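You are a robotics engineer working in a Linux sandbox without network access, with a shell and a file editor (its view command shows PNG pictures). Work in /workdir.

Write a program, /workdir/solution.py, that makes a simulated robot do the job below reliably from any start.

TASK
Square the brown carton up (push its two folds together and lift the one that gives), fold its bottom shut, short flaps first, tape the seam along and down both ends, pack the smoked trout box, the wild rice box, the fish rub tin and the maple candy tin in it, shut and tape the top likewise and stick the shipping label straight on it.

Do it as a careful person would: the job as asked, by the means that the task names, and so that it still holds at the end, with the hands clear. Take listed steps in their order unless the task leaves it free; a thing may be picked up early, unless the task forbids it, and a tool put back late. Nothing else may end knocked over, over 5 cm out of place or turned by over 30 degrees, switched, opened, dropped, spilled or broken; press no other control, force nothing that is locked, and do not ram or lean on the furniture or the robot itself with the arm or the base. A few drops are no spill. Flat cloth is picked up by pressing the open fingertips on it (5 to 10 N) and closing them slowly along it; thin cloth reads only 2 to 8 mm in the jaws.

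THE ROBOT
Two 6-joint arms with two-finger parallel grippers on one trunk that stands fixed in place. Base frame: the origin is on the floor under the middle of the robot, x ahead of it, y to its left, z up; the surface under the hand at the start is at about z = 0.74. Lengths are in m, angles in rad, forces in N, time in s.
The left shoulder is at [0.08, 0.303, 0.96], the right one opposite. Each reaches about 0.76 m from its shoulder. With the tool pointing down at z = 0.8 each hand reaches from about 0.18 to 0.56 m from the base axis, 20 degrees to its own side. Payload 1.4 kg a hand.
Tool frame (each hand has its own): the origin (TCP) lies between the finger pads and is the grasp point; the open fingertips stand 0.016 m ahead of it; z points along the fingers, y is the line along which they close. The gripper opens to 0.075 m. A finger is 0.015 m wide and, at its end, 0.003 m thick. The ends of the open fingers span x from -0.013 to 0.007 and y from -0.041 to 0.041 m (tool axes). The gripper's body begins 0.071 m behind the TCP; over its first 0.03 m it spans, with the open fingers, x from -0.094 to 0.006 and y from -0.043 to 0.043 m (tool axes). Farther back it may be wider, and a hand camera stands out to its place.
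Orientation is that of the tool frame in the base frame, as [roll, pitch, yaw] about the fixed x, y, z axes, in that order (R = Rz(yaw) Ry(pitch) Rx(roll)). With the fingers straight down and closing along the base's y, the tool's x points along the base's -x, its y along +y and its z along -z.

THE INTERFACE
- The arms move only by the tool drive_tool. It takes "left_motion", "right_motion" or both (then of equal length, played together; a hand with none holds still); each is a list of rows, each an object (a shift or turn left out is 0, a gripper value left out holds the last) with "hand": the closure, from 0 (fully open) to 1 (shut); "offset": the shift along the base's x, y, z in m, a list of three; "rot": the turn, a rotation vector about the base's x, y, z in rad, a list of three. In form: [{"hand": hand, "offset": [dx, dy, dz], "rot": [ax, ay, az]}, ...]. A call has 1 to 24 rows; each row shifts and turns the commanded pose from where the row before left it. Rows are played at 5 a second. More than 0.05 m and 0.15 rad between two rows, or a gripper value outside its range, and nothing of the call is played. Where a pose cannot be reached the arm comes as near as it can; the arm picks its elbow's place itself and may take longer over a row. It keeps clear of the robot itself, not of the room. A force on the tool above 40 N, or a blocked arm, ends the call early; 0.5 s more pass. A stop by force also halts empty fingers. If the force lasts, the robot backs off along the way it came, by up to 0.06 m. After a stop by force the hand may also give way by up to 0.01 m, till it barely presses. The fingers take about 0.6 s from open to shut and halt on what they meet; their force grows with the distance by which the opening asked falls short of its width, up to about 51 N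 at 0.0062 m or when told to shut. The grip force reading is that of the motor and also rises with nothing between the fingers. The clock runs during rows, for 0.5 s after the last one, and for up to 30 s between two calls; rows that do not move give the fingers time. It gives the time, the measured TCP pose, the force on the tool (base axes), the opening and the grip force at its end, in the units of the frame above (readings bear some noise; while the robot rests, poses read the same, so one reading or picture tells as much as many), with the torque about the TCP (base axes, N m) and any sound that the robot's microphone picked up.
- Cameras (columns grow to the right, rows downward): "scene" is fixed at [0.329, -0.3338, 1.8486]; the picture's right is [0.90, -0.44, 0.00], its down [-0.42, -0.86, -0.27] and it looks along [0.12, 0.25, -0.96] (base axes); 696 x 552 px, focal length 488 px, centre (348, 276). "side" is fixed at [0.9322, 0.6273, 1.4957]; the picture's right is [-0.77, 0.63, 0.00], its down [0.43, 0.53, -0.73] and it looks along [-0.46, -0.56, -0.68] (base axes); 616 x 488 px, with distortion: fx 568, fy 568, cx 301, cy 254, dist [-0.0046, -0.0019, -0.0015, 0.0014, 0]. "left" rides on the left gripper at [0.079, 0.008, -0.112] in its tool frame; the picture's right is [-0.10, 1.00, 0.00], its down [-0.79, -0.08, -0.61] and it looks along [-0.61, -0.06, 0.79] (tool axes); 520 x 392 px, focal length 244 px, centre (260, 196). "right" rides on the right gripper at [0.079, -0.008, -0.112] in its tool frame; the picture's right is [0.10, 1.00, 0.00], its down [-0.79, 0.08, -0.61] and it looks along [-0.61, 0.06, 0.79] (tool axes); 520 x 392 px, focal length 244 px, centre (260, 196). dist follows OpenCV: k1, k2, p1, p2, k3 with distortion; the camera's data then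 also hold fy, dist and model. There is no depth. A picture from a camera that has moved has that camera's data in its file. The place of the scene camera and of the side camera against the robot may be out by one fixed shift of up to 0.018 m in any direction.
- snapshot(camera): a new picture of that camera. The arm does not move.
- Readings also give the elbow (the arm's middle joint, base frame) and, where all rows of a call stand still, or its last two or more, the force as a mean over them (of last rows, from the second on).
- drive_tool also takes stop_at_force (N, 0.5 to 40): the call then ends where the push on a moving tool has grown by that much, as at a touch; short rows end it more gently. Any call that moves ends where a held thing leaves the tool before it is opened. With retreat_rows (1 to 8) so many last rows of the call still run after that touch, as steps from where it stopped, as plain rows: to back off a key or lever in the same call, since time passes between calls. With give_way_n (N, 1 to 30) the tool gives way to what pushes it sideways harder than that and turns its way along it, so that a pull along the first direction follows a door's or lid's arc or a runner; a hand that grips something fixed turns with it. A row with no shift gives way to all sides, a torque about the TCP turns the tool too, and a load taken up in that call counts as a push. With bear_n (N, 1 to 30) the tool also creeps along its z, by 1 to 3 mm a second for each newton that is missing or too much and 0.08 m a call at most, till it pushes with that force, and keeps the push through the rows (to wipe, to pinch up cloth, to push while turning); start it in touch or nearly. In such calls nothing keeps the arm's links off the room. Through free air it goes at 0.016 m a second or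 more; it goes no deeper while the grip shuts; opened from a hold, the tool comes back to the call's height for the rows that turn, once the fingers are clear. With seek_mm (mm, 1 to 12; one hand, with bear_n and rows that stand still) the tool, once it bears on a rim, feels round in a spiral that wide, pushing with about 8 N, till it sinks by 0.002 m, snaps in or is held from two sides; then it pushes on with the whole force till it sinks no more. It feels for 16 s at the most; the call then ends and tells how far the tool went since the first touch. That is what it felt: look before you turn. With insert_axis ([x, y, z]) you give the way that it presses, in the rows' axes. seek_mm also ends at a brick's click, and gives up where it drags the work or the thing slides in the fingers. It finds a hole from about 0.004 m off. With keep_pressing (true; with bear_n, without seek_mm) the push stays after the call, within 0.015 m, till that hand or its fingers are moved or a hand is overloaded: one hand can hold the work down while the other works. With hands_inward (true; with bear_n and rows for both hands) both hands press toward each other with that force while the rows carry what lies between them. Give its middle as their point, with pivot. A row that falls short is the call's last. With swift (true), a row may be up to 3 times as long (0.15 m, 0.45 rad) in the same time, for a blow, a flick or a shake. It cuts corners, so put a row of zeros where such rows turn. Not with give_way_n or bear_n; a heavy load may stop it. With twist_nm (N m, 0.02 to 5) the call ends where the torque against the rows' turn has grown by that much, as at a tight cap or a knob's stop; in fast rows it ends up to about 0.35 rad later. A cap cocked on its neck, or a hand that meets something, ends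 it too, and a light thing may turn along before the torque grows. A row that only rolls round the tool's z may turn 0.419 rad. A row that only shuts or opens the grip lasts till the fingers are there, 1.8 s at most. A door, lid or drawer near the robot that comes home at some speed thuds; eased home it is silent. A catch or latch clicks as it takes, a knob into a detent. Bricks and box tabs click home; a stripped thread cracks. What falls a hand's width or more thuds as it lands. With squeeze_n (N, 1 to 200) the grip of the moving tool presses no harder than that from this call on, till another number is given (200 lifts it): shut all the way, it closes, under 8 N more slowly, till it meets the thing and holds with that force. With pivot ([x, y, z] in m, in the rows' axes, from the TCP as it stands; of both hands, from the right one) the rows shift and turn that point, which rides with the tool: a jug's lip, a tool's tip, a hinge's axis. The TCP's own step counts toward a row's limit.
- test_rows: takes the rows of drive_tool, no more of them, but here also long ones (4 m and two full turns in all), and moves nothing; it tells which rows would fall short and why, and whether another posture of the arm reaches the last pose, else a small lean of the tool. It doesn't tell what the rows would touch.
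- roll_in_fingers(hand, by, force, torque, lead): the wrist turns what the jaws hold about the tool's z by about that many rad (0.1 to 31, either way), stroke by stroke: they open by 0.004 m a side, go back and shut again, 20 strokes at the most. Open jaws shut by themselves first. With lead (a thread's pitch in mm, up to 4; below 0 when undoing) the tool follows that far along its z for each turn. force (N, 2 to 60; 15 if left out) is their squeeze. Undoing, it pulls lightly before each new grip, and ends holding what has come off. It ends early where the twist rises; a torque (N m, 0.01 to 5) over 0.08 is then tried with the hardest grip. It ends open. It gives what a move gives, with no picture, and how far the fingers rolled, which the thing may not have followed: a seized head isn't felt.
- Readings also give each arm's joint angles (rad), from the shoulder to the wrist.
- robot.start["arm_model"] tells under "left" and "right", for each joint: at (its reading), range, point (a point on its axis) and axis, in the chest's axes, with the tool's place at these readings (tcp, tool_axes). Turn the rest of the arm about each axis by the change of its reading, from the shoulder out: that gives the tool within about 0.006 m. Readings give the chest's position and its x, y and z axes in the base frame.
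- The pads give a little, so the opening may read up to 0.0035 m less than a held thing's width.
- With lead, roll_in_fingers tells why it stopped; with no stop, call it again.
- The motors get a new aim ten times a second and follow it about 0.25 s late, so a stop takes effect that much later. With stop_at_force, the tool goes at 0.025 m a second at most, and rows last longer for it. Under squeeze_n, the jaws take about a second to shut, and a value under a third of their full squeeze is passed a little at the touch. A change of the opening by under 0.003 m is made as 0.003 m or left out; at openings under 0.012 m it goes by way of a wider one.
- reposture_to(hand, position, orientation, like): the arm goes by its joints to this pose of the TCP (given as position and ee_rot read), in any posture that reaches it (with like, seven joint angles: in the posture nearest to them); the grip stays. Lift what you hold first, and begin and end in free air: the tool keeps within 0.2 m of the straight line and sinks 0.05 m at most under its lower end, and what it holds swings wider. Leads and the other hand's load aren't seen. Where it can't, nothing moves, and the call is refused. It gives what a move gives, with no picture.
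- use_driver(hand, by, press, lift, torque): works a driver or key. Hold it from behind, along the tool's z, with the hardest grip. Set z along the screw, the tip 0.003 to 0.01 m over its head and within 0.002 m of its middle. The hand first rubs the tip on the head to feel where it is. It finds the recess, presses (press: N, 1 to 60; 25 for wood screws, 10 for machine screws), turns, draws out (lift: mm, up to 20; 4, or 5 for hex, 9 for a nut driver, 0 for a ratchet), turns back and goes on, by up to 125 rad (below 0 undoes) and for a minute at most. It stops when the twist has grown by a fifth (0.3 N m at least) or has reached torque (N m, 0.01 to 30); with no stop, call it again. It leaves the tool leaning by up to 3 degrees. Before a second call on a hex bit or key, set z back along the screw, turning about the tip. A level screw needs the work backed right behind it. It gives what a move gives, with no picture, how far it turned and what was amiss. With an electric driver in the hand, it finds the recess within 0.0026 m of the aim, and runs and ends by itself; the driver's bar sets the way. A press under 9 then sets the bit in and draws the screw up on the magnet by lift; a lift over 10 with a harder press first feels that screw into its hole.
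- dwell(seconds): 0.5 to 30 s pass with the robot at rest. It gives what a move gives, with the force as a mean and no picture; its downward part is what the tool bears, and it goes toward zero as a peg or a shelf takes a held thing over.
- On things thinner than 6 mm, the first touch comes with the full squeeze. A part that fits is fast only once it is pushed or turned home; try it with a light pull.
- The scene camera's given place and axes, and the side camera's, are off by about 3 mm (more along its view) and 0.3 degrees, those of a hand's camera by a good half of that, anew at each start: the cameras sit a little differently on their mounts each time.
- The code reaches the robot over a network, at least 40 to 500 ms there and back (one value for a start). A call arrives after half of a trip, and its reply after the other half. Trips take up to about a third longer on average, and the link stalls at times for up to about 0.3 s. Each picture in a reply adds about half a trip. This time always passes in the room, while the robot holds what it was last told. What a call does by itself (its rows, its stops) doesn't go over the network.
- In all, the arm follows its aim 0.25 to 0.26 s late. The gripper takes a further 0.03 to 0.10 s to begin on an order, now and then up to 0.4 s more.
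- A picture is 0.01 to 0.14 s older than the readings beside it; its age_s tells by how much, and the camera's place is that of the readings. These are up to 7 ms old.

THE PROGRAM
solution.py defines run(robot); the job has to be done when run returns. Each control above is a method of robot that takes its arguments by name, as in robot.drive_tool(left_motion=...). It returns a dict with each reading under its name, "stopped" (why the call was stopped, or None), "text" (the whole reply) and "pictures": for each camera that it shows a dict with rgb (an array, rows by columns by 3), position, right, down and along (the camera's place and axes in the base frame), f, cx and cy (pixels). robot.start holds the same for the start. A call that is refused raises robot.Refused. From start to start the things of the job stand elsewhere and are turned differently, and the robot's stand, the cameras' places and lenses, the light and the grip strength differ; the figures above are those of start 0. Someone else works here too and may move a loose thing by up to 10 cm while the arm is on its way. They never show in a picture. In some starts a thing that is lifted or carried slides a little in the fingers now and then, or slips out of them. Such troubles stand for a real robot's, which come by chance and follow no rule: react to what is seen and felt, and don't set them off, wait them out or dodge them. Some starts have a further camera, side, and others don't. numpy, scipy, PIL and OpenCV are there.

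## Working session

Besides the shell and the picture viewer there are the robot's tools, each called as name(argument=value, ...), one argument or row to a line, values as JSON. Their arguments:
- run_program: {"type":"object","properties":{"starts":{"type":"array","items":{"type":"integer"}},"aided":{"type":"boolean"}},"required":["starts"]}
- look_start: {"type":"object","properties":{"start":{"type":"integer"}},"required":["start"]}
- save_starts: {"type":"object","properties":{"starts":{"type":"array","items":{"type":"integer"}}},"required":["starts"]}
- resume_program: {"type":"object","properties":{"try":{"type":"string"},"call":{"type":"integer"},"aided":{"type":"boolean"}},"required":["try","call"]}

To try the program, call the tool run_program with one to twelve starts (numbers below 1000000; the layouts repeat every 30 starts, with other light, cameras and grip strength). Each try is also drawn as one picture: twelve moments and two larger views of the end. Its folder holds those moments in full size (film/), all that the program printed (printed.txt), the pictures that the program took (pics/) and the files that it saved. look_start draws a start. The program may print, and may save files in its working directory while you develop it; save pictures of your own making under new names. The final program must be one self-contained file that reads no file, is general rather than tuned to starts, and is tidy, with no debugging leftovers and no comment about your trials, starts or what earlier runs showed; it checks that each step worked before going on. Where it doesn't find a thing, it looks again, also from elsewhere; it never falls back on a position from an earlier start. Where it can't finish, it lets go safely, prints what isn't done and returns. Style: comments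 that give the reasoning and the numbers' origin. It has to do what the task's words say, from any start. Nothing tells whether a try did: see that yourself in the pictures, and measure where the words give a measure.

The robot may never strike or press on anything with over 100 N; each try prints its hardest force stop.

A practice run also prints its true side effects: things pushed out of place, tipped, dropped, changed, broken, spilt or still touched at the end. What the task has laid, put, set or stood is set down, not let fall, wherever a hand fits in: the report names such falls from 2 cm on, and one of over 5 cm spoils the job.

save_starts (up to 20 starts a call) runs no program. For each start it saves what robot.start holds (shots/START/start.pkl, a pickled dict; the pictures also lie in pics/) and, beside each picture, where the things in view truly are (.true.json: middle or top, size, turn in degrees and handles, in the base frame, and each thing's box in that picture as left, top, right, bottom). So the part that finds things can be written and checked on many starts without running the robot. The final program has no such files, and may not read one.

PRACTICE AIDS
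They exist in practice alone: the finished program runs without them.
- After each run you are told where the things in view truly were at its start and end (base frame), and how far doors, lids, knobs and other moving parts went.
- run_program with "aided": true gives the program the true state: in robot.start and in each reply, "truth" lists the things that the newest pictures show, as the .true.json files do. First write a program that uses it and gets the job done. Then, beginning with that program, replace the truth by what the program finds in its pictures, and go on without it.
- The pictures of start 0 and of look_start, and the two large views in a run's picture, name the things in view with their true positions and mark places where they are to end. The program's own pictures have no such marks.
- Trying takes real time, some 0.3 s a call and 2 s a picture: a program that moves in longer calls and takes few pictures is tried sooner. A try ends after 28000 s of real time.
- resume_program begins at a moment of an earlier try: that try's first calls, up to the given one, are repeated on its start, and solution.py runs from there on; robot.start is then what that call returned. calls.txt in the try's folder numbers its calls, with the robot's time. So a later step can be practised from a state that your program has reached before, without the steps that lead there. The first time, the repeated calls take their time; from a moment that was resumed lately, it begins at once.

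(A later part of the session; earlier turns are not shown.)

run_program(
  starts=[108,110,114,115,116,117,128,139,141,142,149,130],
  aided=true,
)

```text
start 108: the program ran to its end; ended at 790 s after 290 calls; force stops 0; side effects: none; picture: runs/117_start108/film.png
truly, at the start (base frame, m): smoked trout box middle [0.296, 0.139, 0.754], turned -22.0 degrees; brown carton inside top [0.452, -0.031, 0.823], turned -91.0 degrees; wild rice box middle [0.43, 0.147, 0.758], turned -95.0 degrees; fish rub tin middle [0.504, 0.274, 0.759], turned -51.0 degrees; maple candy tin middle [0.534, 0.186, 0.759], turned -112.0 degrees; shipping label middle [0.367, -0.617, 0.815], turned -50.0 degrees; brown carton left bottom flap middle [0.41, 0.0, 0.748], turned to 0.0 degrees (shut 90.0, open 0.0); brown carton back bottom flap middle [0.402, -0.19, 0.751], turned to 0.0 degrees (shut 90.0, open 0.0); brown carton front bottom flap middle [0.405, -0.03, 0.742], turned to 0.0 degrees (shut 90.0, open 0.0); brown carton right bottom flap middle [0.405, -0.22, 0.745], turned to -0.0 degrees (shut 90.0, open 0.0); brown carton left wall middle [0.497, -0.002, 0.748], turned to 2.0 degrees (shut 90.0, open 0.0); brown carton back wall middle [0.493, -0.192, 0.751], turned to 178.0 degrees (shut 90.0, open 0.0); brown carton right wall middle [0.492, -0.222, 0.745], turned to 2.0 degrees (shut 90.0, open 0.0); brown carton left top flap middle [0.585, -0.004, 0.748], turned to 0.0 degrees (shut 90.0, open 0.0); brown carton back top flap middle [0.584, -0.194, 0.751], turned to 0.0 degrees (shut 90.0, open 0.0); brown carton front top flap middle [0.588, -0.034, 0.742], turned to 0.0 degrees (shut 90.0, open 0.0)
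truly, at the end (base frame, m): brown carton middle [0.497, -0.032, 0.742], turned -91.0 degrees; smoked trout box middle [0.318, 0.131, 0.754], turned -21.0 degrees; brown carton inside top [0.452, -0.031, 0.823], turned -91.0 degrees; wild rice box middle [0.43, 0.147, 0.758], turned -95.0 degrees; fish rub tin middle [0.504, 0.274, 0.759], turned -51.0 degrees; maple candy tin middle [0.534, 0.186, 0.759], turned -112.0 degrees; shipping label middle [0.367, -0.617, 0.815], turned -50.0 degrees; label feeder middle [0.387, -0.6, 0.777], turned -50.0 degrees; blue tape gun middle [0.292, -0.364, 0.769], turned -84.0 degrees; brown carton left bottom flap middle [0.41, 0.0, 0.748], turned to 0.0 degrees (shut 90.0, open 0.0); brown carton front bottom flap middle [0.405, -0.03, 0.742], turned to 0.0 degrees (shut 90.0, open 0.0); brown carton left wall middle [0.497, -0.002, 0.748], turned to 2.0 degrees (shut 90.0, open 0.0); brown carton left top flap middle [0.585, -0.004, 0.748], turned to 0.0 degrees (shut 90.0, open 0.0); brown carton back bottom flap middle [0.402, -0.19, 0.751], turned to 0.0 degrees (shut 90.0, open 0.0)
truly, parts that move: brown carton left bottom flap turns from 90 (shut) to 0 (open) degrees: 0 at the start, 0 to 0 on the way, 0 at the end; brown carton back bottom flap turns from 90 (shut) to 0 (open) degrees: 0 at the start, 0 to 0 on the way, 0 at the end; brown carton front bottom flap turns from 90 (shut) to 0 (open) degrees: 0 at the start, 0 to 0 on the way, 0 at the end; brown carton right bottom flap turns from 90 (shut) to 0 (open) degrees: -0 at the start, -0 to -0 on the way, -0 at the end; brown carton left wall turns from 90 (shut) to 0 (open) degrees: 2 at the start, 2 to 2 on the way, 2 at the end; brown carton back wall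 turns from 90 (shut) to 0 (open) degrees: 178 at the start, 178 to 178 on the way, 178 at the end; brown carton right wall turns from 90 (shut) to 0 (open) degrees: 2 at the start, 2 to 2 on the way, 2 at the end; brown carton left top flap turns from 90 (shut) to 0 (open) degrees: 0 at the start, 0 to 0 on the way, 0 at the end
288 FAILED the goods could not be set aside @perform:2413 clear_table:1460 set_goods_aside:1456

start 110: the program ran to its end; ended at 1200 s after 618 calls; force stops 0; side effects: none; picture: runs/117_start110/film.png
truly, at the start (base frame, m): brown carton middle [0.41, 0.003, 0.742], turned -60.0 degrees; smoked trout box middle [0.336, 0.243, 0.754], turned -115.0 degrees; brown carton inside top [0.371, -0.019, 0.823], turned -60.0 degrees; wild rice box middle [0.387, 0.387, 0.758], turned -2.0 degrees; fish rub tin middle [0.524, 0.396, 0.759], turned 111.0 degrees; maple candy tin middle [0.441, 0.264, 0.759], turned 138.0 degrees; shipping label middle [0.352, -0.522, 0.815], turned -109.0 degrees; label feeder middle [0.377, -0.53, 0.777], turned -109.0 degrees; brown carton right bottom flap middle [0.429, -0.205, 0.745], turned to -0.0 degrees (shut 90.0, open 0.0); blue tape gun middle [0.532, -0.341, 0.769], turned -1.0 degrees; brown carton back bottom flap middle [0.41, -0.181, 0.751], turned to 0.0 degrees (shut 90.0, open 0.0); brown carton back wall middle [0.489, -0.136, 0.751], turned to 178.0 degrees (shut 90.0, open 0.0)
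truly, at the end (base frame, m): brown carton middle [0.534, -0.102, 0.792], turned -85.0 degrees; smoked trout box middle [0.445, -0.108, 0.757], turned -173.0 degrees; brown carton inside top [0.453, -0.109, 0.748], turned -85.0 degrees; wild rice box middle [0.445, -0.106, 0.789], turned 6.0 degrees; fish rub tin middle [0.408, -0.042, 0.767], turned 25.0 degrees; maple candy tin middle [0.485, -0.033, 0.767], turned 53.0 degrees; shipping label middle [0.413, -0.116, 0.845], turned 4.0 degrees; label feeder middle [0.376, -0.531, 0.777], turned -109.0 degrees
truly, parts that move: brown carton right bottom flap turns from 90 (shut) to 0 (open) degrees: -0 at the start, -0 to 156.3 on the way, 91.6 at the end; brown carton back bottom flap turns from 90 (shut) to 0 (open) degrees: 0 at the start, -19 to 90.7 on the way, 90 at the end; brown carton back wall turns from 90 (shut) to 0 (open) degrees: 178 at the start, 45 to 178 on the way, 88.3 at the end; brown carton left wall turns from 90 (shut) to 0 (open) degrees: 2 at the start, 2 to 135 on the way, 91.7 at the end; brown carton left top flap turns from 90 (shut) to 0 (open) degrees: 0 at the start, -5.1 to 124.7 on the way, 90 at the end; brown carton left bottom flap turns from 90 (shut) to 0 (open) degrees: 0 at the start, -5.8 to 132.8 on the way, 89.7 at the end; brown carton front top flap turns from 90 (shut) to 0 (open) degrees: 0 at the start, -0.7 to 90.4 on the way, 90.2 at the end; brown carton front bottom flap turns from 90 (shut) to 0 (open) degrees: 0 at the start, -1.5 to 90.3 on the way, 90 at the end
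618 ok

start 114: the program ran to its end; ended at 1142 s after 610 calls; force stops 0; side effects: none; picture: runs/117_start114/film.png
truly, at the start (base frame, m): brown carton middle [0.363, 0.12, 0.742], turned -88.0 degrees; smoked trout box middle [0.348, 0.335, 0.754], turned -68.0 degrees; brown carton inside top [0.318, 0.119, 0.823], turned -88.0 degrees; wild rice box middle [0.565, 0.333, 0.758], turned -127.0 degrees; fish rub tin middle [0.623, 0.178, 0.759], turned -59.0 degrees; maple candy tin middle [0.525, 0.216, 0.759], turned 88.0 degrees; shipping label middle [0.364, -0.497, 0.815], turned -57.0 degrees; brown carton back bottom flap middle [0.276, -0.042, 0.751], turned to 0.0 degrees (shut 90.0, open 0.0); brown carton back wall middle [0.367, -0.04, 0.751], turned to 178.0 degrees (shut 90.0, open 0.0); brown carton front bottom flap middle [0.271, 0.117, 0.742], turned to 0.0 degrees (shut 90.0, open 0.0); brown carton left bottom flap middle [0.274, 0.148, 0.748], turned to 0.0 degrees (shut 90.0, open 0.0); brown carton left wall middle [0.362, 0.15, 0.748], turned to 2.0 degrees (shut 90.0, open 0.0); brown carton back top flap middle [0.458, -0.037, 0.751], turned to 0.0 degrees (shut 90.0, open 0.0); brown carton right top flap middle [0.455, -0.068, 0.745], turned to -0.0 degrees (shut 90.0, open 0.0); brown carton left top flap middle [0.449, 0.152, 0.748], turned to 0.0 degrees (shut 90.0, open 0.0); brown carton front top flap middle [0.454, 0.122, 0.742], turned to 0.0 degrees (shut 90.0, open 0.0)
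truly, at the end (base frame, m): brown carton middle [0.525, -0.047, 0.792], turned -84.0 degrees; smoked trout box middle [0.438, -0.057, 0.757], turned -174.0 degrees; brown carton inside top [0.443, -0.056, 0.748], turned -84.0 degrees; wild rice box middle [0.438, -0.053, 0.789], turned -174.0 degrees; fish rub tin middle [0.397, 0.011, 0.767], turned -142.0 degrees; maple candy tin middle [0.478, 0.017, 0.767], turned 6.0 degrees; shipping label middle [0.408, -0.064, 0.845], turned 6.0 degrees; label feeder middle [0.385, -0.483, 0.777], turned -57.0 degrees
truly, parts that move: brown carton back bottom flap turns from 90 (shut) to 0 (open) degrees: 0 at the start, -19.4 to 90.4 on the way, 90 at the end; brown carton back wall turns from 90 (shut) to 0 (open) degrees: 178 at the start, 45 to 178 on the way, 88.2 at the end; brown carton front bottom flap turns from 90 (shut) to 0 (open) degrees: 0 at the start, 0 to 90.3 on the way, 90 at the end; brown carton left bottom flap turns from 90 (shut) to 0 (open) degrees: 0 at the start, -6 to 125.7 on the way, 89.7 at the end; brown carton left wall turns from 90 (shut) to 0 (open) degrees: 2 at the start, 2 to 135 on the way, 91.8 at the end; brown carton back top flap turns from 90 (shut) to 0 (open) degrees: 0 at the start, -1.8 to 90.3 on the way, 90.3 at the end; brown carton right top flap turns from 90 (shut) to 0 (open) degrees: -0 at the start, -0 to 156.3 on the way, 95.1 at the end; brown carton left top flap turns from 90 (shut) to 0 (open) degrees: 0 at the start, -6.2 to 126.6 on the way, 90 at the end
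610 ok

start 115: the program ran to its end; ended at 1152 s after 640 calls; force stops 0; side effects: none; picture: runs/117_start115/film.png
truly, at the start (base frame, m): brown carton middle [0.43, 0.041, 0.742], turned -98.0 degrees; smoked trout box middle [0.357, 0.304, 0.754], turned -152.0 degrees; brown carton inside top [0.386, 0.047, 0.823], turned -98.0 degrees; wild rice box middle [0.361, 0.205, 0.758], turned 172.0 degrees; fish rub tin middle [0.504, 0.354, 0.759], turned 32.0 degrees; maple candy tin middle [0.616, 0.141, 0.759], turned 36.0 degrees; shipping label middle [0.417, -0.528, 0.815], turned -64.0 degrees; brown carton back bottom flap middle [0.318, -0.105, 0.751], turned to 0.0 degrees (shut 90.0, open 0.0); brown carton right bottom flap middle [0.318, -0.135, 0.745], turned to -0.0 degrees (shut 90.0, open 0.0); brown carton front bottom flap middle [0.34, 0.053, 0.742], turned to 0.0 degrees (shut 90.0, open 0.0); brown carton left bottom flap middle [0.348, 0.083, 0.748], turned to 0.0 degrees (shut 90.0, open 0.0); brown carton back wall middle [0.409, -0.117, 0.751], turned to 178.0 degrees (shut 90.0, open 0.0); brown carton right wall middle [0.405, -0.147, 0.745], turned to 2.0 degrees (shut 90.0, open 0.0); brown carton left wall middle [0.434, 0.071, 0.748], turned to 2.0 degrees (shut 90.0, open 0.0); brown carton back top flap middle [0.499, -0.13, 0.751], turned to 0.0 degrees (shut 90.0, open 0.0); brown carton right top flap middle [0.491, -0.159, 0.745], turned to -0.0 degrees (shut 90.0, open 0.0)
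truly, at the end (base frame, m): brown carton middle [0.529, -0.079, 0.792], turned -86.0 degrees; brown carton inside top [0.447, -0.084, 0.748], turned -86.0 degrees; wild rice box middle [0.442, -0.084, 0.789], turned -175.0 degrees; fish rub tin middle [0.405, -0.015, 0.767], turned -54.0 degrees; maple candy tin middle [0.485, -0.01, 0.767], turned -50.0 degrees; shipping label middle [0.411, -0.091, 0.845], turned 3.0 degrees; label feeder middle [0.441, -0.516, 0.777], turned -64.0 degrees; blue tape gun middle [0.406, -0.331, 0.769], turned -1.0 degrees
truly, parts that move: brown carton back bottom flap turns from 90 (shut) to 0 (open) degrees: 0 at the start, -20.1 to 90.6 on the way, 90 at the end; brown carton right bottom flap turns from 90 (shut) to 0 (open) degrees: -0 at the start, -0.5 to 155.4 on the way, 90 at the end; brown carton front bottom flap turns from 90 (shut) to 0 (open) degrees: 0 at the start, -0.1 to 90.3 on the way, 90 at the end; brown carton left bottom flap turns from 90 (shut) to 0 (open) degrees: 0 at the start, -5.7 to 126.2 on the way, 89.7 at the end; brown carton back wall turns from 90 (shut) to 0 (open) degrees: 178 at the start, 45 to 178 on the way, 88.3 at the end; brown carton right wall turns from 90 (shut) to 0 (open) degrees: 2 at the start, 2 to 135 on the way, 91.7 at the end; brown carton left wall turns from 90 (shut) to 0 (open) degrees: 2 at the start, 2 to 135 on the way, 91.7 at the end; brown carton back top flap turns from 90 (shut) to 0 (open) degrees: 0 at the start, -1.7 to 90.3 on the way, 90.3 at the end
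640 ok

start 116: the program ran to its end; ended at 1120 s after 610 calls; force stops 0; side effects: none; picture: runs/117_start116/film.png
truly, at the start (base frame, m): smoked trout box middle [0.364, 0.412, 0.754], turned -110.0 degrees; brown carton inside top [0.508, 0.16, 0.823], turned -94.0 degrees; wild rice box middle [0.46, 0.48, 0.758], turned 105.0 degrees; fish rub tin middle [0.352, 0.271, 0.759], turned -113.0 degrees; maple candy tin middle [0.478, 0.33, 0.759], turned 50.0 degrees; shipping label middle [0.485, -0.38, 0.815], turned -90.0 degrees; brown carton back bottom flap middle [0.45, 0.004, 0.751], turned to 0.0 degrees (shut 90.0, open 0.0); brown carton right bottom flap middle [0.452, -0.026, 0.745], turned to -0.0 degrees (shut 90.0, open 0.0); brown carton left bottom flap middle [0.467, 0.193, 0.748], turned to 0.0 degrees (shut 90.0, open 0.0); brown carton front bottom flap middle [0.461, 0.164, 0.742], turned to 0.0 degrees (shut 90.0, open 0.0); brown carton left wall middle [0.554, 0.187, 0.748], turned to 2.0 degrees (shut 90.0, open 0.0); brown carton back wall middle [0.542, -0.002, 0.751], turned to 178.0 degrees (shut 90.0, open 0.0); brown carton right wall middle [0.539, -0.032, 0.745], turned to 2.0 degrees (shut 90.0, open 0.0); blue tape gun middle [0.479, -0.219, 0.769], turned 0.0 degrees; brown carton left top flap middle [0.642, 0.182, 0.748], turned to 0.0 degrees (shut 90.0, open 0.0); brown carton front top flap middle [0.643, 0.151, 0.742], turned to 0.0 degrees (shut 90.0, open 0.0)
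truly, at the end (base frame, m): brown carton middle [0.525, 0.026, 0.792], turned -86.0 degrees; smoked trout box middle [0.434, 0.02, 0.757], turned -175.0 degrees; brown carton inside top [0.443, 0.02, 0.748], turned -86.0 degrees; wild rice box middle [0.437, 0.022, 0.789], turned 5.0 degrees; fish rub tin middle [0.402, 0.084, 0.767], turned 162.0 degrees; maple candy tin middle [0.477, 0.092, 0.767], turned -36.0 degrees; shipping label middle [0.41, 0.016, 0.845], turned 4.0 degrees
truly, parts that move: brown carton back bottom flap turns from 90 (shut) to 0 (open) degrees: 0 at the start, -18.7 to 90.6 on the way, 90 at the end; brown carton right bottom flap turns from 90 (shut) to 0 (open) degrees: -0 at the start, -0 to 156.8 on the way, 91.7 at the end; brown carton left bottom flap turns from 90 (shut) to 0 (open) degrees: 0 at the start, -6.1 to 125.7 on the way, 89.7 at the end; brown carton front bottom flap turns from 90 (shut) to 0 (open) degrees: 0 at the start, -1 to 90.3 on the way, 90 at the end; brown carton left wall turns from 90 (shut) to 0 (open) degrees: 2 at the start, 2 to 135 on the way, 91.7 at the end; brown carton back wall turns from 90 (shut) to 0 (open) degrees: 178 at the start, 45 to 178 on the way, 88.3 at the end; brown carton right wall turns from 90 (shut) to 0 (open) degrees: 2 at the start, 2 to 135 on the way, 91.7 at the end; brown carton left top flap turns from 90 (shut) to 0 (open) degrees: 0 at the start, -5.5 to 124.8 on the way, 90 at the end
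610 ok

start 117: the program ran to its end; ended at 1226 s after 633 calls; force stops 0; side effects: none; picture: runs/117_start117/film.png
truly, at the start (base frame, m): brown carton middle [0.421, 0.105, 0.742], turned -82.0 degrees; smoked trout box middle [0.448, 0.317, 0.754], turned -151.0 degrees; brown carton inside top [0.377, 0.099, 0.823], turned -82.0 degrees; wild rice box middle [0.68, 0.181, 0.758], turned -45.0 degrees; fish rub tin middle [0.624, 0.294, 0.759], turned 162.0 degrees; maple candy tin middle [0.485, 0.442, 0.759], turned -176.0 degrees; shipping label middle [0.516, -0.453, 0.815], turned -113.0 degrees; brown carton back bottom flap middle [0.352, -0.065, 0.751], turned to 0.0 degrees (shut 90.0, open 0.0); brown carton right bottom flap middle [0.36, -0.095, 0.745], turned to -0.0 degrees (shut 90.0, open 0.0); brown carton front bottom flap middle [0.331, 0.093, 0.742], turned to 0.0 degrees (shut 90.0, open 0.0); brown carton left bottom flap middle [0.331, 0.123, 0.748], turned to 0.0 degrees (shut 90.0, open 0.0); brown carton back wall middle [0.443, -0.053, 0.751], turned to 178.0 degrees (shut 90.0, open 0.0); brown carton right wall middle [0.447, -0.083, 0.745], turned to 2.0 degrees (shut 90.0, open 0.0); brown carton left wall middle [0.417, 0.135, 0.748], turned to 2.0 degrees (shut 90.0, open 0.0); brown carton left top flap middle [0.504, 0.147, 0.748], turned to 0.0 degrees (shut 90.0, open 0.0); brown carton back top flap middle [0.533, -0.041, 0.751], turned to 0.0 degrees (shut 90.0, open 0.0)
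truly, at the end (base frame, m): brown carton middle [0.531, -0.008, 0.792], turned -85.0 degrees; smoked trout box middle [0.441, -0.017, 0.757], turned -175.0 degrees; brown carton inside top [0.45, -0.016, 0.748], turned -85.0 degrees; wild rice box middle [0.442, -0.012, 0.789], turned 6.0 degrees; fish rub tin middle [0.405, 0.05, 0.767], turned 77.0 degrees; maple candy tin middle [0.483, 0.058, 0.767], turned 100.0 degrees; shipping label middle [0.416, -0.012, 0.845], turned 5.0 degrees
truly, parts that move: brown carton back bottom flap turns from 90 (shut) to 0 (open) degrees: 0 at the start, -19.2 to 90.4 on the way, 90 at the end; brown carton right bottom flap turns from 90 (shut) to 0 (open) degrees: -0 at the start, -0 to 154.8 on the way, 90.6 at the end; brown carton front bottom flap turns from 90 (shut) to 0 (open) degrees: 0 at the start, -1.4 to 90.4 on the way, 90 at the end; brown carton left bottom flap turns from 90 (shut) to 0 (open) degrees: 0 at the start, -5.5 to 128.3 on the way, 89.7 at the end; brown carton back wall turns from 90 (shut) to 0 (open) degrees: 178 at the start, 45 to 178 on the way, 88.2 at the end; brown carton right wall turns from 90 (shut) to 0 (open) degrees: 2 at the start, 2 to 135 on the way, 91.8 at the end; brown carton left wall turns from 90 (shut) to 0 (open) degrees: 2 at the start, 2 to 135 on the way, 91.8 at the end; brown carton left top flap turns from 90 (shut) to 0 (open) degrees: 0 at the start, -5.9 to 125.9 on the way, 90 at the end
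633 ok

start 128: the program ran to its end; ended at 1193 s after 648 calls; force stops 0; side effects: none; picture: runs/117_start128/film.png
truly, at the start (base frame, m): brown carton middle [0.382, -0.035, 0.742], turned -119.0 degrees; smoked trout box middle [0.355, 0.341, 0.754], turned 151.0 degrees; brown carton inside top [0.342, -0.014, 0.824], turned -119.0 degrees; wild rice box middle [0.301, 0.182, 0.758], turned 172.0 degrees; fish rub tin middle [0.456, 0.207, 0.759], turned -176.0 degrees; maple candy tin middle [0.538, 0.138, 0.759], turned 142.0 degrees; shipping label middle [0.325, -0.566, 0.815], turned -110.0 degrees; brown carton back wall middle [0.304, -0.175, 0.751], turned to 178.0 degrees (shut 90.0, open 0.0); brown carton back bottom flap middle [0.224, -0.13, 0.751], turned to 0.0 degrees (shut 90.0, open 0.0); brown carton left bottom flap middle [0.32, 0.034, 0.749], turned to 0.0 degrees (shut 90.0, open 0.0); brown carton left wall middle [0.396, -0.009, 0.749], turned to 2.0 degrees (shut 90.0, open 0.0); brown carton back top flap middle [0.384, -0.219, 0.751], turned to 0.1 degrees (shut 90.0, open 0.0); brown carton front bottom flap middle [0.302, 0.009, 0.742], turned to 0.0 degrees (shut 90.0, open 0.0); brown carton front top flap middle [0.461, -0.079, 0.742], turned to 0.0 degrees (shut 90.0, open 0.0); brown carton left top flap middle [0.473, -0.051, 0.749], turned to 0.0 degrees (shut 90.0, open 0.0); blue tape gun middle [0.424, -0.328, 0.769], turned -6.0 degrees
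truly, at the end (base frame, m): brown carton middle [0.538, -0.085, 0.792], turned -85.0 degrees; smoked trout box middle [0.446, -0.095, 0.757], turned -177.0 degrees; wild rice box middle [0.449, -0.09, 0.789], turned -174.0 degrees; fish rub tin middle [0.413, -0.027, 0.767], turned 99.0 degrees; maple candy tin middle [0.493, -0.018, 0.767], turned 38.0 degrees; shipping label middle [0.41, -0.088, 0.845], turned 4.0 degrees; label feeder middle [0.35, -0.575, 0.777], turned -110.0 degrees
truly, parts that move: brown carton back wall turns from 90 (shut) to 0 (open) degrees: 178 at the start, 45 to 178 on the way, 88.4 at the end; brown carton back bottom flap turns from 90 (shut) to 0 (open) degrees: 0 at the start, -19.7 to 90.4 on the way, 90 at the end; brown carton left bottom flap turns from 90 (shut) to 0 (open) degrees: 0 at the start, -5.4 to 130.3 on the way, 89.7 at the end; brown carton left wall turns from 90 (shut) to 0 (open) degrees: 2 at the start, 2 to 135 on the way, 91.6 at the end; brown carton back top flap turns from 90 (shut) to 0 (open) degrees: 0.1 at the start, -1.9 to 90.3 on the way, 90.3 at the end; brown carton front bottom flap turns from 90 (shut) to 0 (open) degrees: 0 at the start, -1.5 to 90.3 on the way, 90 at the end; brown carton front top flap turns from 90 (shut) to 0 (open) degrees: 0 at the start, -2.2 to 90.4 on the way, 90.2 at the end; brown carton left top flap turns from 90 (shut) to 0 (open) degrees: 0 at the start, -5.1 to 123.6 on the way, 90 at the end
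648 ok

start 139: the program ran to its end; ended at 1297 s after 628 calls; force stops 0; side effects: none; picture: runs/117_start139/film.png
truly, at the start (base frame, m): brown carton middle [0.298, 0.118, 0.742], turned -74.0 degrees; smoked trout box middle [0.236, 0.407, 0.754], turned -85.0 degrees; brown carton inside top [0.256, 0.105, 0.823], turned -74.0 degrees; wild rice box middle [0.359, 0.424, 0.758], turned 171.0 degrees; fish rub tin middle [0.401, 0.308, 0.759], turned -86.0 degrees; maple candy tin middle [0.502, 0.335, 0.759], turned -58.0 degrees; shipping label middle [0.459, -0.416, 0.815], turned -112.0 degrees; brown carton back bottom flap middle [0.256, -0.061, 0.751], turned to 0.0 degrees (shut 90.0, open 0.0); brown carton back wall middle [0.343, -0.036, 0.751], turned to 178.0 degrees (shut 90.0, open 0.0); brown carton front bottom flap middle [0.211, 0.092, 0.742], turned to 0.0 degrees (shut 90.0, open 0.0); brown carton left bottom flap middle [0.206, 0.122, 0.748], turned to 0.0 degrees (shut 90.0, open 0.0); brown carton left wall middle [0.29, 0.147, 0.748], turned to 2.0 degrees (shut 90.0, open 0.0); brown carton back top flap middle [0.431, -0.01, 0.751], turned to 0.0 degrees (shut 90.0, open 0.0); brown carton front top flap middle [0.386, 0.144, 0.742], turned to 0.0 degrees (shut 90.0, open 0.0); brown carton left top flap middle [0.374, 0.171, 0.748], turned to 0.0 degrees (shut 90.0, open 0.0); blue tape gun middle [0.369, -0.238, 0.769], turned -6.0 degrees
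truly, at the end (base frame, m): brown carton middle [0.527, 0.005, 0.792], turned -87.0 degrees; smoked trout box middle [0.441, 0.002, 0.757], turned -177.0 degrees; brown carton inside top [0.445, 0.0, 0.748], turned -87.0 degrees; wild rice box middle [0.441, 0.006, 0.789], turned -175.0 degrees; fish rub tin middle [0.404, 0.064, 0.767], turned -148.0 degrees; maple candy tin middle [0.484, 0.071, 0.767], turned -141.0 degrees; shipping label middle [0.411, 0.0, 0.845], turned 2.0 degrees; label feeder middle [0.483, -0.425, 0.777], turned -112.0 degrees
truly, parts that move: brown carton back bottom flap turns from 90 (shut) to 0 (open) degrees: 0 at the start, -19.9 to 90.4 on the way, 90 at the end; brown carton back wall turns from 90 (shut) to 0 (open) degrees: 178 at the start, 45 to 178 on the way, 88.2 at the end; brown carton front bottom flap turns from 90 (shut) to 0 (open) degrees: 0 at the start, -1.4 to 90.3 on the way, 90 at the end; brown carton left bottom flap turns from 90 (shut) to 0 (open) degrees: 0 at the start, -6.1 to 130.1 on the way, 89.7 at the end; brown carton left wall turns from 90 (shut) to 0 (open) degrees: 2 at the start, 2 to 135 on the way, 91.8 at the end; brown carton back top flap turns from 90 (shut) to 0 (open) degrees: 0 at the start, -2.1 to 90.3 on the way, 90.3 at the end; brown carton front top flap turns from 90 (shut) to 0 (open) degrees: 0 at the start, -0.7 to 90.4 on the way, 90.2 at the end; brown carton left top flap turns from 90 (shut) to 0 (open) degrees: 0 at the start, -5.7 to 126.2 on the way, 90 at the end
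628 ok

start 141: the program ran to its end; ended at 1206 s after 670 calls; force stops 0; side effects: none; picture: runs/117_start141/film.png
truly, at the start (base frame, m): brown carton middle [0.421, 0.097, 0.742], turned 12.0 degrees; smoked trout box middle [0.334, 0.402, 0.754], turned -85.0 degrees; brown carton inside top [0.431, 0.054, 0.823], turned 12.0 degrees; wild rice box middle [0.565, 0.547, 0.758], turned -126.0 degrees; fish rub tin middle [0.673, 0.361, 0.759], turned -155.0 degrees; maple candy tin middle [0.482, 0.426, 0.759], turned 100.0 degrees; shipping label middle [0.437, -0.432, 0.815], turned -69.0 degrees; brown carton left bottom flap middle [0.411, 0.005, 0.748], turned to 0.0 degrees (shut 90.0, open 0.0); brown carton left wall middle [0.392, 0.091, 0.748], turned to 2.0 degrees (shut 90.0, open 0.0); brown carton front bottom flap middle [0.441, 0.008, 0.742], turned to 0.0 degrees (shut 90.0, open 0.0); brown carton left top flap middle [0.373, 0.176, 0.748], turned to 0.0 degrees (shut 90.0, open 0.0); brown carton front top flap middle [0.402, 0.186, 0.742], turned to 0.0 degrees (shut 90.0, open 0.0); blue tape gun middle [0.527, -0.189, 0.769], turned 24.0 degrees; brown carton back bottom flap middle [0.597, 0.042, 0.751], turned to 0.0 degrees (shut 90.0, open 0.0); brown carton back wall middle [0.578, 0.131, 0.751], turned to 178.0 degrees (shut 90.0, open 0.0); brown carton back top flap middle [0.558, 0.22, 0.751], turned to 0.0 degrees (shut 90.0, open 0.0)
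truly, at the end (base frame, m): brown carton middle [0.526, 0.066, 0.792], turned -86.0 degrees; brown carton inside top [0.445, 0.06, 0.748], turned -86.0 degrees; wild rice box middle [0.443, 0.065, 0.789], turned -175.0 degrees; fish rub tin middle [0.402, 0.128, 0.767], turned 118.0 degrees; maple candy tin middle [0.483, 0.135, 0.767], turned 16.0 degrees; shipping label middle [0.408, 0.059, 0.845], turned 3.0 degrees; label feeder middle [0.461, -0.423, 0.777], turned -69.0 degrees
truly, parts that move: brown carton left bottom flap turns from 90 (shut) to 0 (open) degrees: 0 at the start, -5.6 to 130.2 on the way, 89.7 at the end; brown carton left wall turns from 90 (shut) to 0 (open) degrees: 2 at the start, 2 to 135 on the way, 91.7 at the end; brown carton front bottom flap turns from 90 (shut) to 0 (open) degrees: 0 at the start, -1 to 90.3 on the way, 90 at the end; brown carton left top flap turns from 90 (shut) to 0 (open) degrees: 0 at the start, -5.5 to 127.1 on the way, 90 at the end; brown carton front top flap turns from 90 (shut) to 0 (open) degrees: 0 at the start, -1.4 to 90.4 on the way, 90.2 at the end; brown carton back bottom flap turns from 90 (shut) to 0 (open) degrees: 0 at the start, -18.8 to 90.6 on the way, 90 at the end; brown carton back wall turns from 90 (shut) to 0 (open) degrees: 178 at the start, 45 to 178 on the way, 88.3 at the end; brown carton back top flap turns from 90 (shut) to 0 (open) degrees: 0 at the start, -2.7 to 90.3 on the way, 90.3 at the end
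670 ok

start 142: the program ran to its end; ended at 1221 s after 656 calls; force stops 0; side effects: none; picture: runs/117_start142/film.png
truly, at the start (base frame, m): smoked trout box middle [0.249, 0.428, 0.754], turned -83.0 degrees; brown carton inside top [0.481, 0.171, 0.823], turned -174.0 degrees; wild rice box middle [0.355, 0.496, 0.758], turned 67.0 degrees; fish rub tin middle [0.476, 0.517, 0.759], turned -122.0 degrees; maple candy tin middle [0.531, 0.379, 0.759], turned -150.0 degrees; shipping label middle [0.385, -0.38, 0.815], turned -90.0 degrees; label feeder middle [0.411, -0.38, 0.777], turned -90.0 degrees; blue tape gun middle [0.379, -0.22, 0.769], turned 0.0 degrees; brown carton back bottom flap middle [0.317, 0.201, 0.751], turned to 0.0 degrees (shut 90.0, open 0.0); brown carton right bottom flap middle [0.287, 0.194, 0.745], turned to -0.0 degrees (shut 90.0, open 0.0); brown carton front bottom flap middle [0.476, 0.218, 0.742], turned to 0.0 degrees (shut 90.0, open 0.0); brown carton back wall middle [0.326, 0.11, 0.751], turned to 178.0 degrees (shut 90.0, open 0.0); brown carton left bottom flap middle [0.506, 0.217, 0.748], turned to 0.0 degrees (shut 90.0, open 0.0); brown carton right wall middle [0.296, 0.107, 0.745], turned to 2.0 degrees (shut 90.0, open 0.0); brown carton left wall middle [0.515, 0.13, 0.748], turned to 2.0 degrees (shut 90.0, open 0.0); brown carton back top flap middle [0.336, 0.02, 0.751], turned to 0.0 degrees (shut 90.0, open 0.0)
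truly, at the end (base frame, m): brown carton middle [0.526, 0.026, 0.792], turned -86.0 degrees; smoked trout box middle [0.433, 0.021, 0.757], turned -176.0 degrees; brown carton inside top [0.445, 0.02, 0.748], turned -86.0 degrees; wild rice box middle [0.434, 0.025, 0.789], turned 4.0 degrees; fish rub tin middle [0.401, 0.087, 0.767], turned 152.0 degrees; maple candy tin middle [0.477, 0.094, 0.767], turned 129.0 degrees; shipping label middle [0.401, 0.026, 0.845], turned 5.0 degrees; label feeder middle [0.411, -0.38, 0.777], turned -90.0 degrees
truly, parts that move: brown carton back bottom flap turns from 90 (shut) to 0 (open) degrees: 0 at the start, -19.3 to 90.6 on the way, 90 at the end; brown carton right bottom flap turns from 90 (shut) to 0 (open) degrees: -0 at the start, -0 to 155.6 on the way, 91.1 at the end; brown carton front bottom flap turns from 90 (shut) to 0 (open) degrees: 0 at the start, -1.5 to 90.3 on the way, 90 at the end; brown carton back wall turns from 90 (shut) to 0 (open) degrees: 178 at the start, 45 to 178 on the way, 88.1 at the end; brown carton left bottom flap turns from 90 (shut) to 0 (open) degrees: 0 at the start, -6.2 to 129.5 on the way, 89.7 at the end; brown carton right wall turns from 90 (shut) to 0 (open) degrees: 2 at the start, 2 to 135 on the way, 91.9 at the end; brown carton left wall turns from 90 (shut) to 0 (open) degrees: 2 at the start, 2 to 135 on the way, 91.9 at the end; brown carton back top flap turns from 90 (shut) to 0 (open) degrees: 0 at the start, -1.9 to 90.3 on the way, 90.3 at the end
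656 ok

start 149: the program ran to its end; ended at 1509 s after 824 calls; force stops 1, the hardest at 40 N; side effects: none; picture: runs/117_start149/film.png
truly, at the start (base frame, m): brown carton middle [0.53, 0.15, 0.742], turned -90.0 degrees; smoked trout box middle [0.404, 0.457, 0.754], turned 76.0 degrees; brown carton inside top [0.485, 0.15, 0.823], turned -90.0 degrees; wild rice box middle [0.522, 0.451, 0.758], turned -52.0 degrees; fish rub tin middle [0.429, 0.322, 0.759], turned -78.0 degrees; maple candy tin middle [0.651, 0.448, 0.759], turned -158.0 degrees; shipping label middle [0.535, -0.38, 0.815], turned -90.0 degrees; brown carton back bottom flap middle [0.439, -0.01, 0.751], turned to 0.0 degrees (shut 90.0, open 0.0); brown carton right bottom flap middle [0.443, -0.04, 0.745], turned to -0.0 degrees (shut 90.0, open 0.0); brown carton front bottom flap middle [0.439, 0.15, 0.742], turned to 0.0 degrees (shut 90.0, open 0.0); brown carton left bottom flap middle [0.443, 0.18, 0.748], turned to 0.0 degrees (shut 90.0, open 0.0); brown carton back wall middle [0.53, -0.01, 0.751], turned to 178.0 degrees (shut 90.0, open 0.0); brown carton right wall middle [0.53, -0.04, 0.745], turned to 2.0 degrees (shut 90.0, open 0.0); brown carton left wall middle [0.53, 0.18, 0.748], turned to 2.0 degrees (shut 90.0, open 0.0); blue tape gun middle [0.529, -0.22, 0.769], turned 0.0 degrees; brown carton back top flap middle [0.621, -0.01, 0.751], turned to 0.0 degrees (shut 90.0, open 0.0)
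truly, at the end (base frame, m): brown carton middle [0.524, 0.03, 0.792], turned -86.0 degrees; brown carton inside top [0.442, 0.024, 0.748], turned -86.0 degrees; shipping label middle [0.408, 0.023, 0.845], turned 4.0 degrees
truly, parts that move: brown carton back bottom flap turns from 90 (shut) to 0 (open) degrees: 0 at the start, -20 to 90.4 on the way, 90 at the end; brown carton right bottom flap turns from 90 (shut) to 0 (open) degrees: -0 at the start, -0 to 155 on the way, 89.9 at the end; brown carton front bottom flap turns from 90 (shut) to 0 (open) degrees: 0 at the start, -1.4 to 90.3 on the way, 90 at the end; brown carton left bottom flap turns from 90 (shut) to 0 (open) degrees: 0 at the start, -5.7 to 126 on the way, 89.7 at the end; brown carton back wall turns from 90 (shut) to 0 (open) degrees: 178 at the start, 45 to 178 on the way, 88.2 at the end; brown carton right wall turns from 90 (shut) to 0 (open) degrees: 2 at the start, 2 to 135 on the way, 91.8 at the end; brown carton left wall turns from 90 (shut) to 0 (open) degrees: 2 at the start, 2 to 135 on the way, 91.8 at the end; brown carton back top flap turns from 90 (shut) to 0 (open) degrees: 0 at the start, -1.3 to 90.3 on the way, 90.3 at the end
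822 FAILED the tape gun is nowhere to be seen @perform:2413 put_gun_back:2380 move_gun:1359 find:997

start 130: the program ran to its end; ended at 1233 s after 663 calls; force stops 0; side effects: none; picture: runs/117_start130/film.png
truly, at the start (base frame, m): brown carton middle [0.398, 0.083, 0.742], turned -86.0 degrees; smoked trout box middle [0.381, 0.377, 0.754], turned 40.0 degrees; brown carton inside top [0.354, 0.08, 0.823], turned -86.0 degrees; wild rice box middle [0.443, 0.261, 0.758], turned -160.0 degrees; fish rub tin middle [0.597, 0.423, 0.759], turned 168.0 degrees; maple candy tin middle [0.632, 0.306, 0.759], turned 35.0 degrees; shipping label middle [0.397, -0.43, 0.815], turned -128.0 degrees; brown carton back bottom flap middle [0.317, -0.082, 0.751], turned to 0.0 degrees (shut 90.0, open 0.0); brown carton right bottom flap middle [0.323, -0.112, 0.745], turned to -0.0 degrees (shut 90.0, open 0.0); brown carton front bottom flap middle [0.307, 0.077, 0.742], turned to 0.0 degrees (shut 90.0, open 0.0); brown carton back wall middle [0.409, -0.076, 0.751], turned to 178.0 degrees (shut 90.0, open 0.0); brown carton left bottom flap middle [0.309, 0.108, 0.748], turned to 0.0 degrees (shut 90.0, open 0.0); brown carton right wall middle [0.411, -0.107, 0.745], turned to 2.0 degrees (shut 90.0, open 0.0); brown carton left wall middle [0.396, 0.113, 0.748], turned to 2.0 degrees (shut 90.0, open 0.0); brown carton back top flap middle [0.5, -0.07, 0.751], turned to 0.0 degrees (shut 90.0, open 0.0); brown carton right top flap middle [0.498, -0.101, 0.745], turned to -0.0 degrees (shut 90.0, open 0.0)
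truly, at the end (base frame, m): brown carton middle [0.534, -0.106, 0.792], turned -85.0 degrees; shipping label middle [0.387, -0.427, 0.815], turned -136.0 degrees; brown carton back top flap middle [0.412, -0.111, 0.843], turned to 90.3 degrees (shut 90.0, open 0.0); brown carton right top flap middle [0.46, -0.181, 0.836], turned to 94.6 degrees (shut 90.0, open 0.0); brown carton front top flap middle [0.494, -0.109, 0.843], turned to 90.3 degrees (shut 90.0, open 0.0); brown carton left top flap middle [0.445, -0.039, 0.839], turned to 90.0 degrees (shut 90.0, open 0.0); brown carton back wall middle [0.371, -0.114, 0.792], turned to 88.2 degrees (shut 90.0, open 0.0); brown carton right wall middle [0.462, -0.222, 0.792], turned to 91.8 degrees (shut 90.0, open 0.0); brown carton left wall middle [0.443, 0.001, 0.792], turned to 91.8 degrees (shut 90.0, open 0.0); label feeder middle [0.418, -0.445, 0.777], turned -128.0 degrees; blue tape gun middle [0.587, -0.432, 0.769], turned -75.0 degrees
truly, parts that move: brown carton back bottom flap turns from 90 (shut) to 0 (open) degrees: 0 at the start, -20.3 to 90.4 on the way, 90 at the end; brown carton right bottom flap turns from 90 (shut) to 0 (open) degrees: -0 at the start, -0 to 156.2 on the way, 91.5 at the end; brown carton front bottom flap turns from 90 (shut) to 0 (open) degrees: 0 at the start, -0.7 to 90.3 on the way, 90 at the end; brown carton back wall turns from 90 (shut) to 0 (open) degrees: 178 at the start, 45 to 178 on the way, 88.2 at the end; brown carton left bottom flap turns from 90 (shut) to 0 (open) degrees: 0 at the start, -5.4 to 126.7 on the way, 89.7 at the end; brown carton right wall turns from 90 (shut) to 0 (open) degrees: 2 at the start, 2 to 135 on the way, 91.8 at the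 end; brown carton left wall turns from 90 (shut) to 0 (open) degrees: 2 at the start, 2 to 135 on the way, 91.8 at the end; brown carton back top flap turns from 90 (shut) to 0 (open) degrees: 0 at the start, -2.5 to 90.3 on the way, 90.3 at the end
661 FAILED the shipping label did not come off its feeder @perform:2417 stick_label:2344
```

```bash
cd /workdir; ls; ./st 117_108 1 | head -80
```

```text
__pycache__
ba.py
ba2.py
ba3.py
ba4.py
ba5.py
calfit.py
cam.py
cap.py
chk.py
cl.py
core.py
crop.py
dev.py
devsol.py
dry.py
dv.py
e1.py
e2.py
e3.py
e_a.py
e_b.py
e_c.py
e_d.py
ed.py
fl.py
fm.py
gn.py
hue.py
l
l.txt
lab1.py
lab2.py
last
ld.py
ld2.py
lead.py
lg
lib.py
ll
mk
mont.py
moved.py
mr.py
notes.py
old
parts
pic.py
pics
pk.py
pk2.py
poses.pkl
pth.py
py
r.txt
resume
rp.py
rp2.py
rpo.sh
runs
shots
sol.py
solution.py
st
st.py
start0
stopat.sh
t1.py
t10.py
t11.py
t12.py
t13.py
t14.py
t15.py
t16.py
t17.py
t18.py
t19.py
t2.py
t20.py
t21.py
t22.py
t23.py
t24.py
t25.py
t26.py
t27.py
t28.py
t29.py
t3.py
t30.py
t31.py
t32.py
t33.py
t34.py
t35.py
t4.py
t5.py
t6.py
t7.py
t8.py
t9.py
tp.py
truth0.pkl
tst.py
tv.py
tv2.py
tx.py
v
views.py
vis.py
vs.py
wf.py
78 = spot_good 311,112 h6.0 smoke T 296,139,754 y-22 t0
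78 = spot_good 416,144 h74.2 wild T 430,147,758 y-95 t0
78 = spot_good 499,282 h0.4 fish T 504,274,759 y-51 t0
78 = spot_good None maple T 534,186,759 y-112 t0
79 find:993 L[2,-3,-6 r2 w75.1] 
80 = spot_good 524,184 h-2.2 left maple T 534,186,759 y-112 t0
81 find:995 L[1,-3,-4 r2 w75.1] 
82 good:1382 L[0,-5,-4 r2 w75.1] | 296,139,754 y-22 t0 | 430,147,758 y-95 t0 | 504,274,759 y-51 t0 | 534,186,759 y-112 t0 
85 = share still_there 0.368
85 = still_there False 
86 good:1397 L[0,-1,-3 r1 w75.1] 
87 flat:1409 L[3,-1,-2 r1 w75.1] 
88 = spot_good 307,108 h0.0 smoke T 296,139,754 y-22 t0
89 flat:1413 L[2,-2,-5 r1 w75.1] 
90 = posture_of (0.028 292,138 h-21.4) T 296,139,754 y-22 t0
91 goods:1371 L[0,-3,-4 r2 w75.1] | 296,139,754 y-22 t0 | 430,147,758 y-95 t0 | 504,274,759 y-51 t0 | 534,186,759 y-112 t0 
92 = spot_good 311,106 h0.0 smoke T 296,139,754 y-22 t0
92 = spot_good 416,144 h72.0 wild T 430,147,758 y-95 t0
92 = spot_good None fish T 504,274,759 y-51 t0
93 find:993 L[1,-2,-6 r1 w75.1] 
94 = spot_good 495,269 h6.8 left fish T 504,274,759 y-51 t0
95 find:995 L[0,0,-5 r2 w75.1] 
95 = spot_good None maple T 534,186,759 y-112 t0
96 find:993 L[1,-2,-6 r2 w75.1] 
97 = spot_good 524,184 h-2.2 left maple T 534,186,759 y-112 t0
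98 find:995 L[0,-4,-4 r2 w75.1] 
99 good:1382 L[0,-5,-3 r2 w75.1] | 296,139,754 y-22 t0 | 430,147,758 y-95 t0 | 504,274,759 y-51 t0 | 534,186,759 y-112 t0 
101 = still_there True 
102 reach:435 L[1,-1,16 r0 w75.1] 
103 good:1397 L[0,1,-6 r1 w75.1] | 296,139,754 y-22 t0 | 430,147,758 y-95 t0 | 504,274,759 y-51 t0 | 534,186,759 y-112 t0 
104 flat:1409 L[0,0,-2 r1 w75.1] 
105 = spot_good 315,109 h6.0 smoke T 296,139,754 y-22 t0
106 flat:1413 L[2,-3,-4 r1 w75.1] 
107 = posture_of (0.028 292,138 h-21.4) T 296,139,754 y-22 t0
108 goods:1371 L[0,-4,-4 r2 w75.1] | 296,139,754 y-22 t0 | 430,147,758 y-95 t0 | 504,274,759 y-51 t0 | 534,186,759 y-112 t0 
109 = spot_good 309,106 h-3.0 smoke T 296,139,754 y-22 t0
109 = spot_good 417,144 h73.5 wild T 430,147,758 y-95 t0
109 = spot_good 498,285 h-4.9 fish T 504,274,759 y-51 t0
109 = spot_good None maple T 534,186,759 y-112 t0
110 find:993 L[1,-2,-5 r2 w75.1] 
111 = spot_good 525,184 h-1.1 left maple T 534,186,759 y-112 t0
112 find:995 L[0,-3,-4 r2 w75.1] 
113 good:1382 L[2,-5,-2 r1 w75.1] | 296,139,754 y-22 t0 | 430,147,758 y-95 t0 | 504,274,759 y-51 t0 | 534,186,759 y-112 t0 
116 = share still_there 0.534
116 = still_there False 
117 good:1397 L[-1,1,-4 r1 w75.1] 
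118 flat:1409 L[0,-3,-6 r2 w75.1] 
119 = spot_good 314,107 h3.0 smoke T 296,139,754 y-22 t0
120 flat:1413 L[3,-2,-4 r1 w75.1] 
121 = posture_of (0.028 292,138 h-21.0) T 296,139,754 y-22 t0
122 goods:1371 L[0,-5,-4 r2 w75.1] | 296,139,754 y-22 t0 | 430,147,758 y-95 t0 | 504,274,759 y-51 t0 | 534,186,759 y-112 t0 
123 = spot_good 313,105 h0.0 smoke T 296,139,754 y-22 t0
123 = spot_good 418,144 h72.0 wild T 430,147,758 y-95 t0
123 = spot_good 497,286 h-3.0 fish T 504,274,759 y-51 t0
123 = spot_good None maple T 534,186,759 y-112 t0
124 find:993 L[1,-3,-6 r2 w75.1] 
125 = spot_good 525,184 h-1.5 left maple T 534,186,759 y-112 t0
126 find:995 L[1,-2,-4 r2 w75.1] 
127 good:1382 L[0,-5,-3 r2 w75.1] | 296,139,754 y-22 t0 | 430,147,758 y-95 t0 | 504,274,759 y-51 t0 | 534,186,759 y-112 t0 
129 = still_there True 
130 reach:435 L[3,-4,17 r1 w75.1] 
131 good:1397 L[-1,-1,-5 r1 w75.1] | 296,139,754 y-22 t0 | 430,147,758 y-95 t0 | 504,274,759 y-51 t0 | 534,186,759 y-112 t0 
132 flat:1409 L[2,-1,-9 r2 w75.1] 
133 = spot_good 311,105 h-0.4 smoke T 296,139,754 y-22 t0
134 flat:1413 L[2,-1,-4 r1 w75.1] 
135 = posture_of (0.028 292,138 h-21.0) T 296,139,754 y-22 t0
136 goods:1371 L[0,-4,-5 r2 w75.1] | 296,139,754 y-22 t0 | 430,147,758 y-95 t0 | 504,274,759 y-51 t0 | 534,186,759 y-112 t0 
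137 = spot_good 313,105 h0.0 smoke T 296,139,754 y-22 t0
137 = spot_good 416,144 h72.0 wild T 430,147,758 y-95 t0
137 = spot_good None fish T 504,274,759 y-51 t0
138 find:993 L[1,-4,-7 r2 w75.1] 
139 = spot_good 496,270 h6.0 left fish T 504,274,759 y-51 t0
140 find:995 L[1,0,-4 r2 w75.1] 
140 = spot_good None maple T 534,186,759 y-112 t0
141 find:993 L[1,-1,-6 r2 w75.1] 
142 = spot_good 525,184 h-2.6 left maple T 534,186,759 y-112 t0
143 find:995 L[0,-3,-5 r2 w75.1] 
144 good:1382 L[2,-4,-5 r1 w75.1] | 296,139,754 y-22 t0 | 430,147,758 y-95 t0 | 504,274,759 y-51 t0 | 534,186,759 y-112 t0 
146 = still_there True 
147 reach:435 L[-2,-1,17 r1 w74.8] 
```

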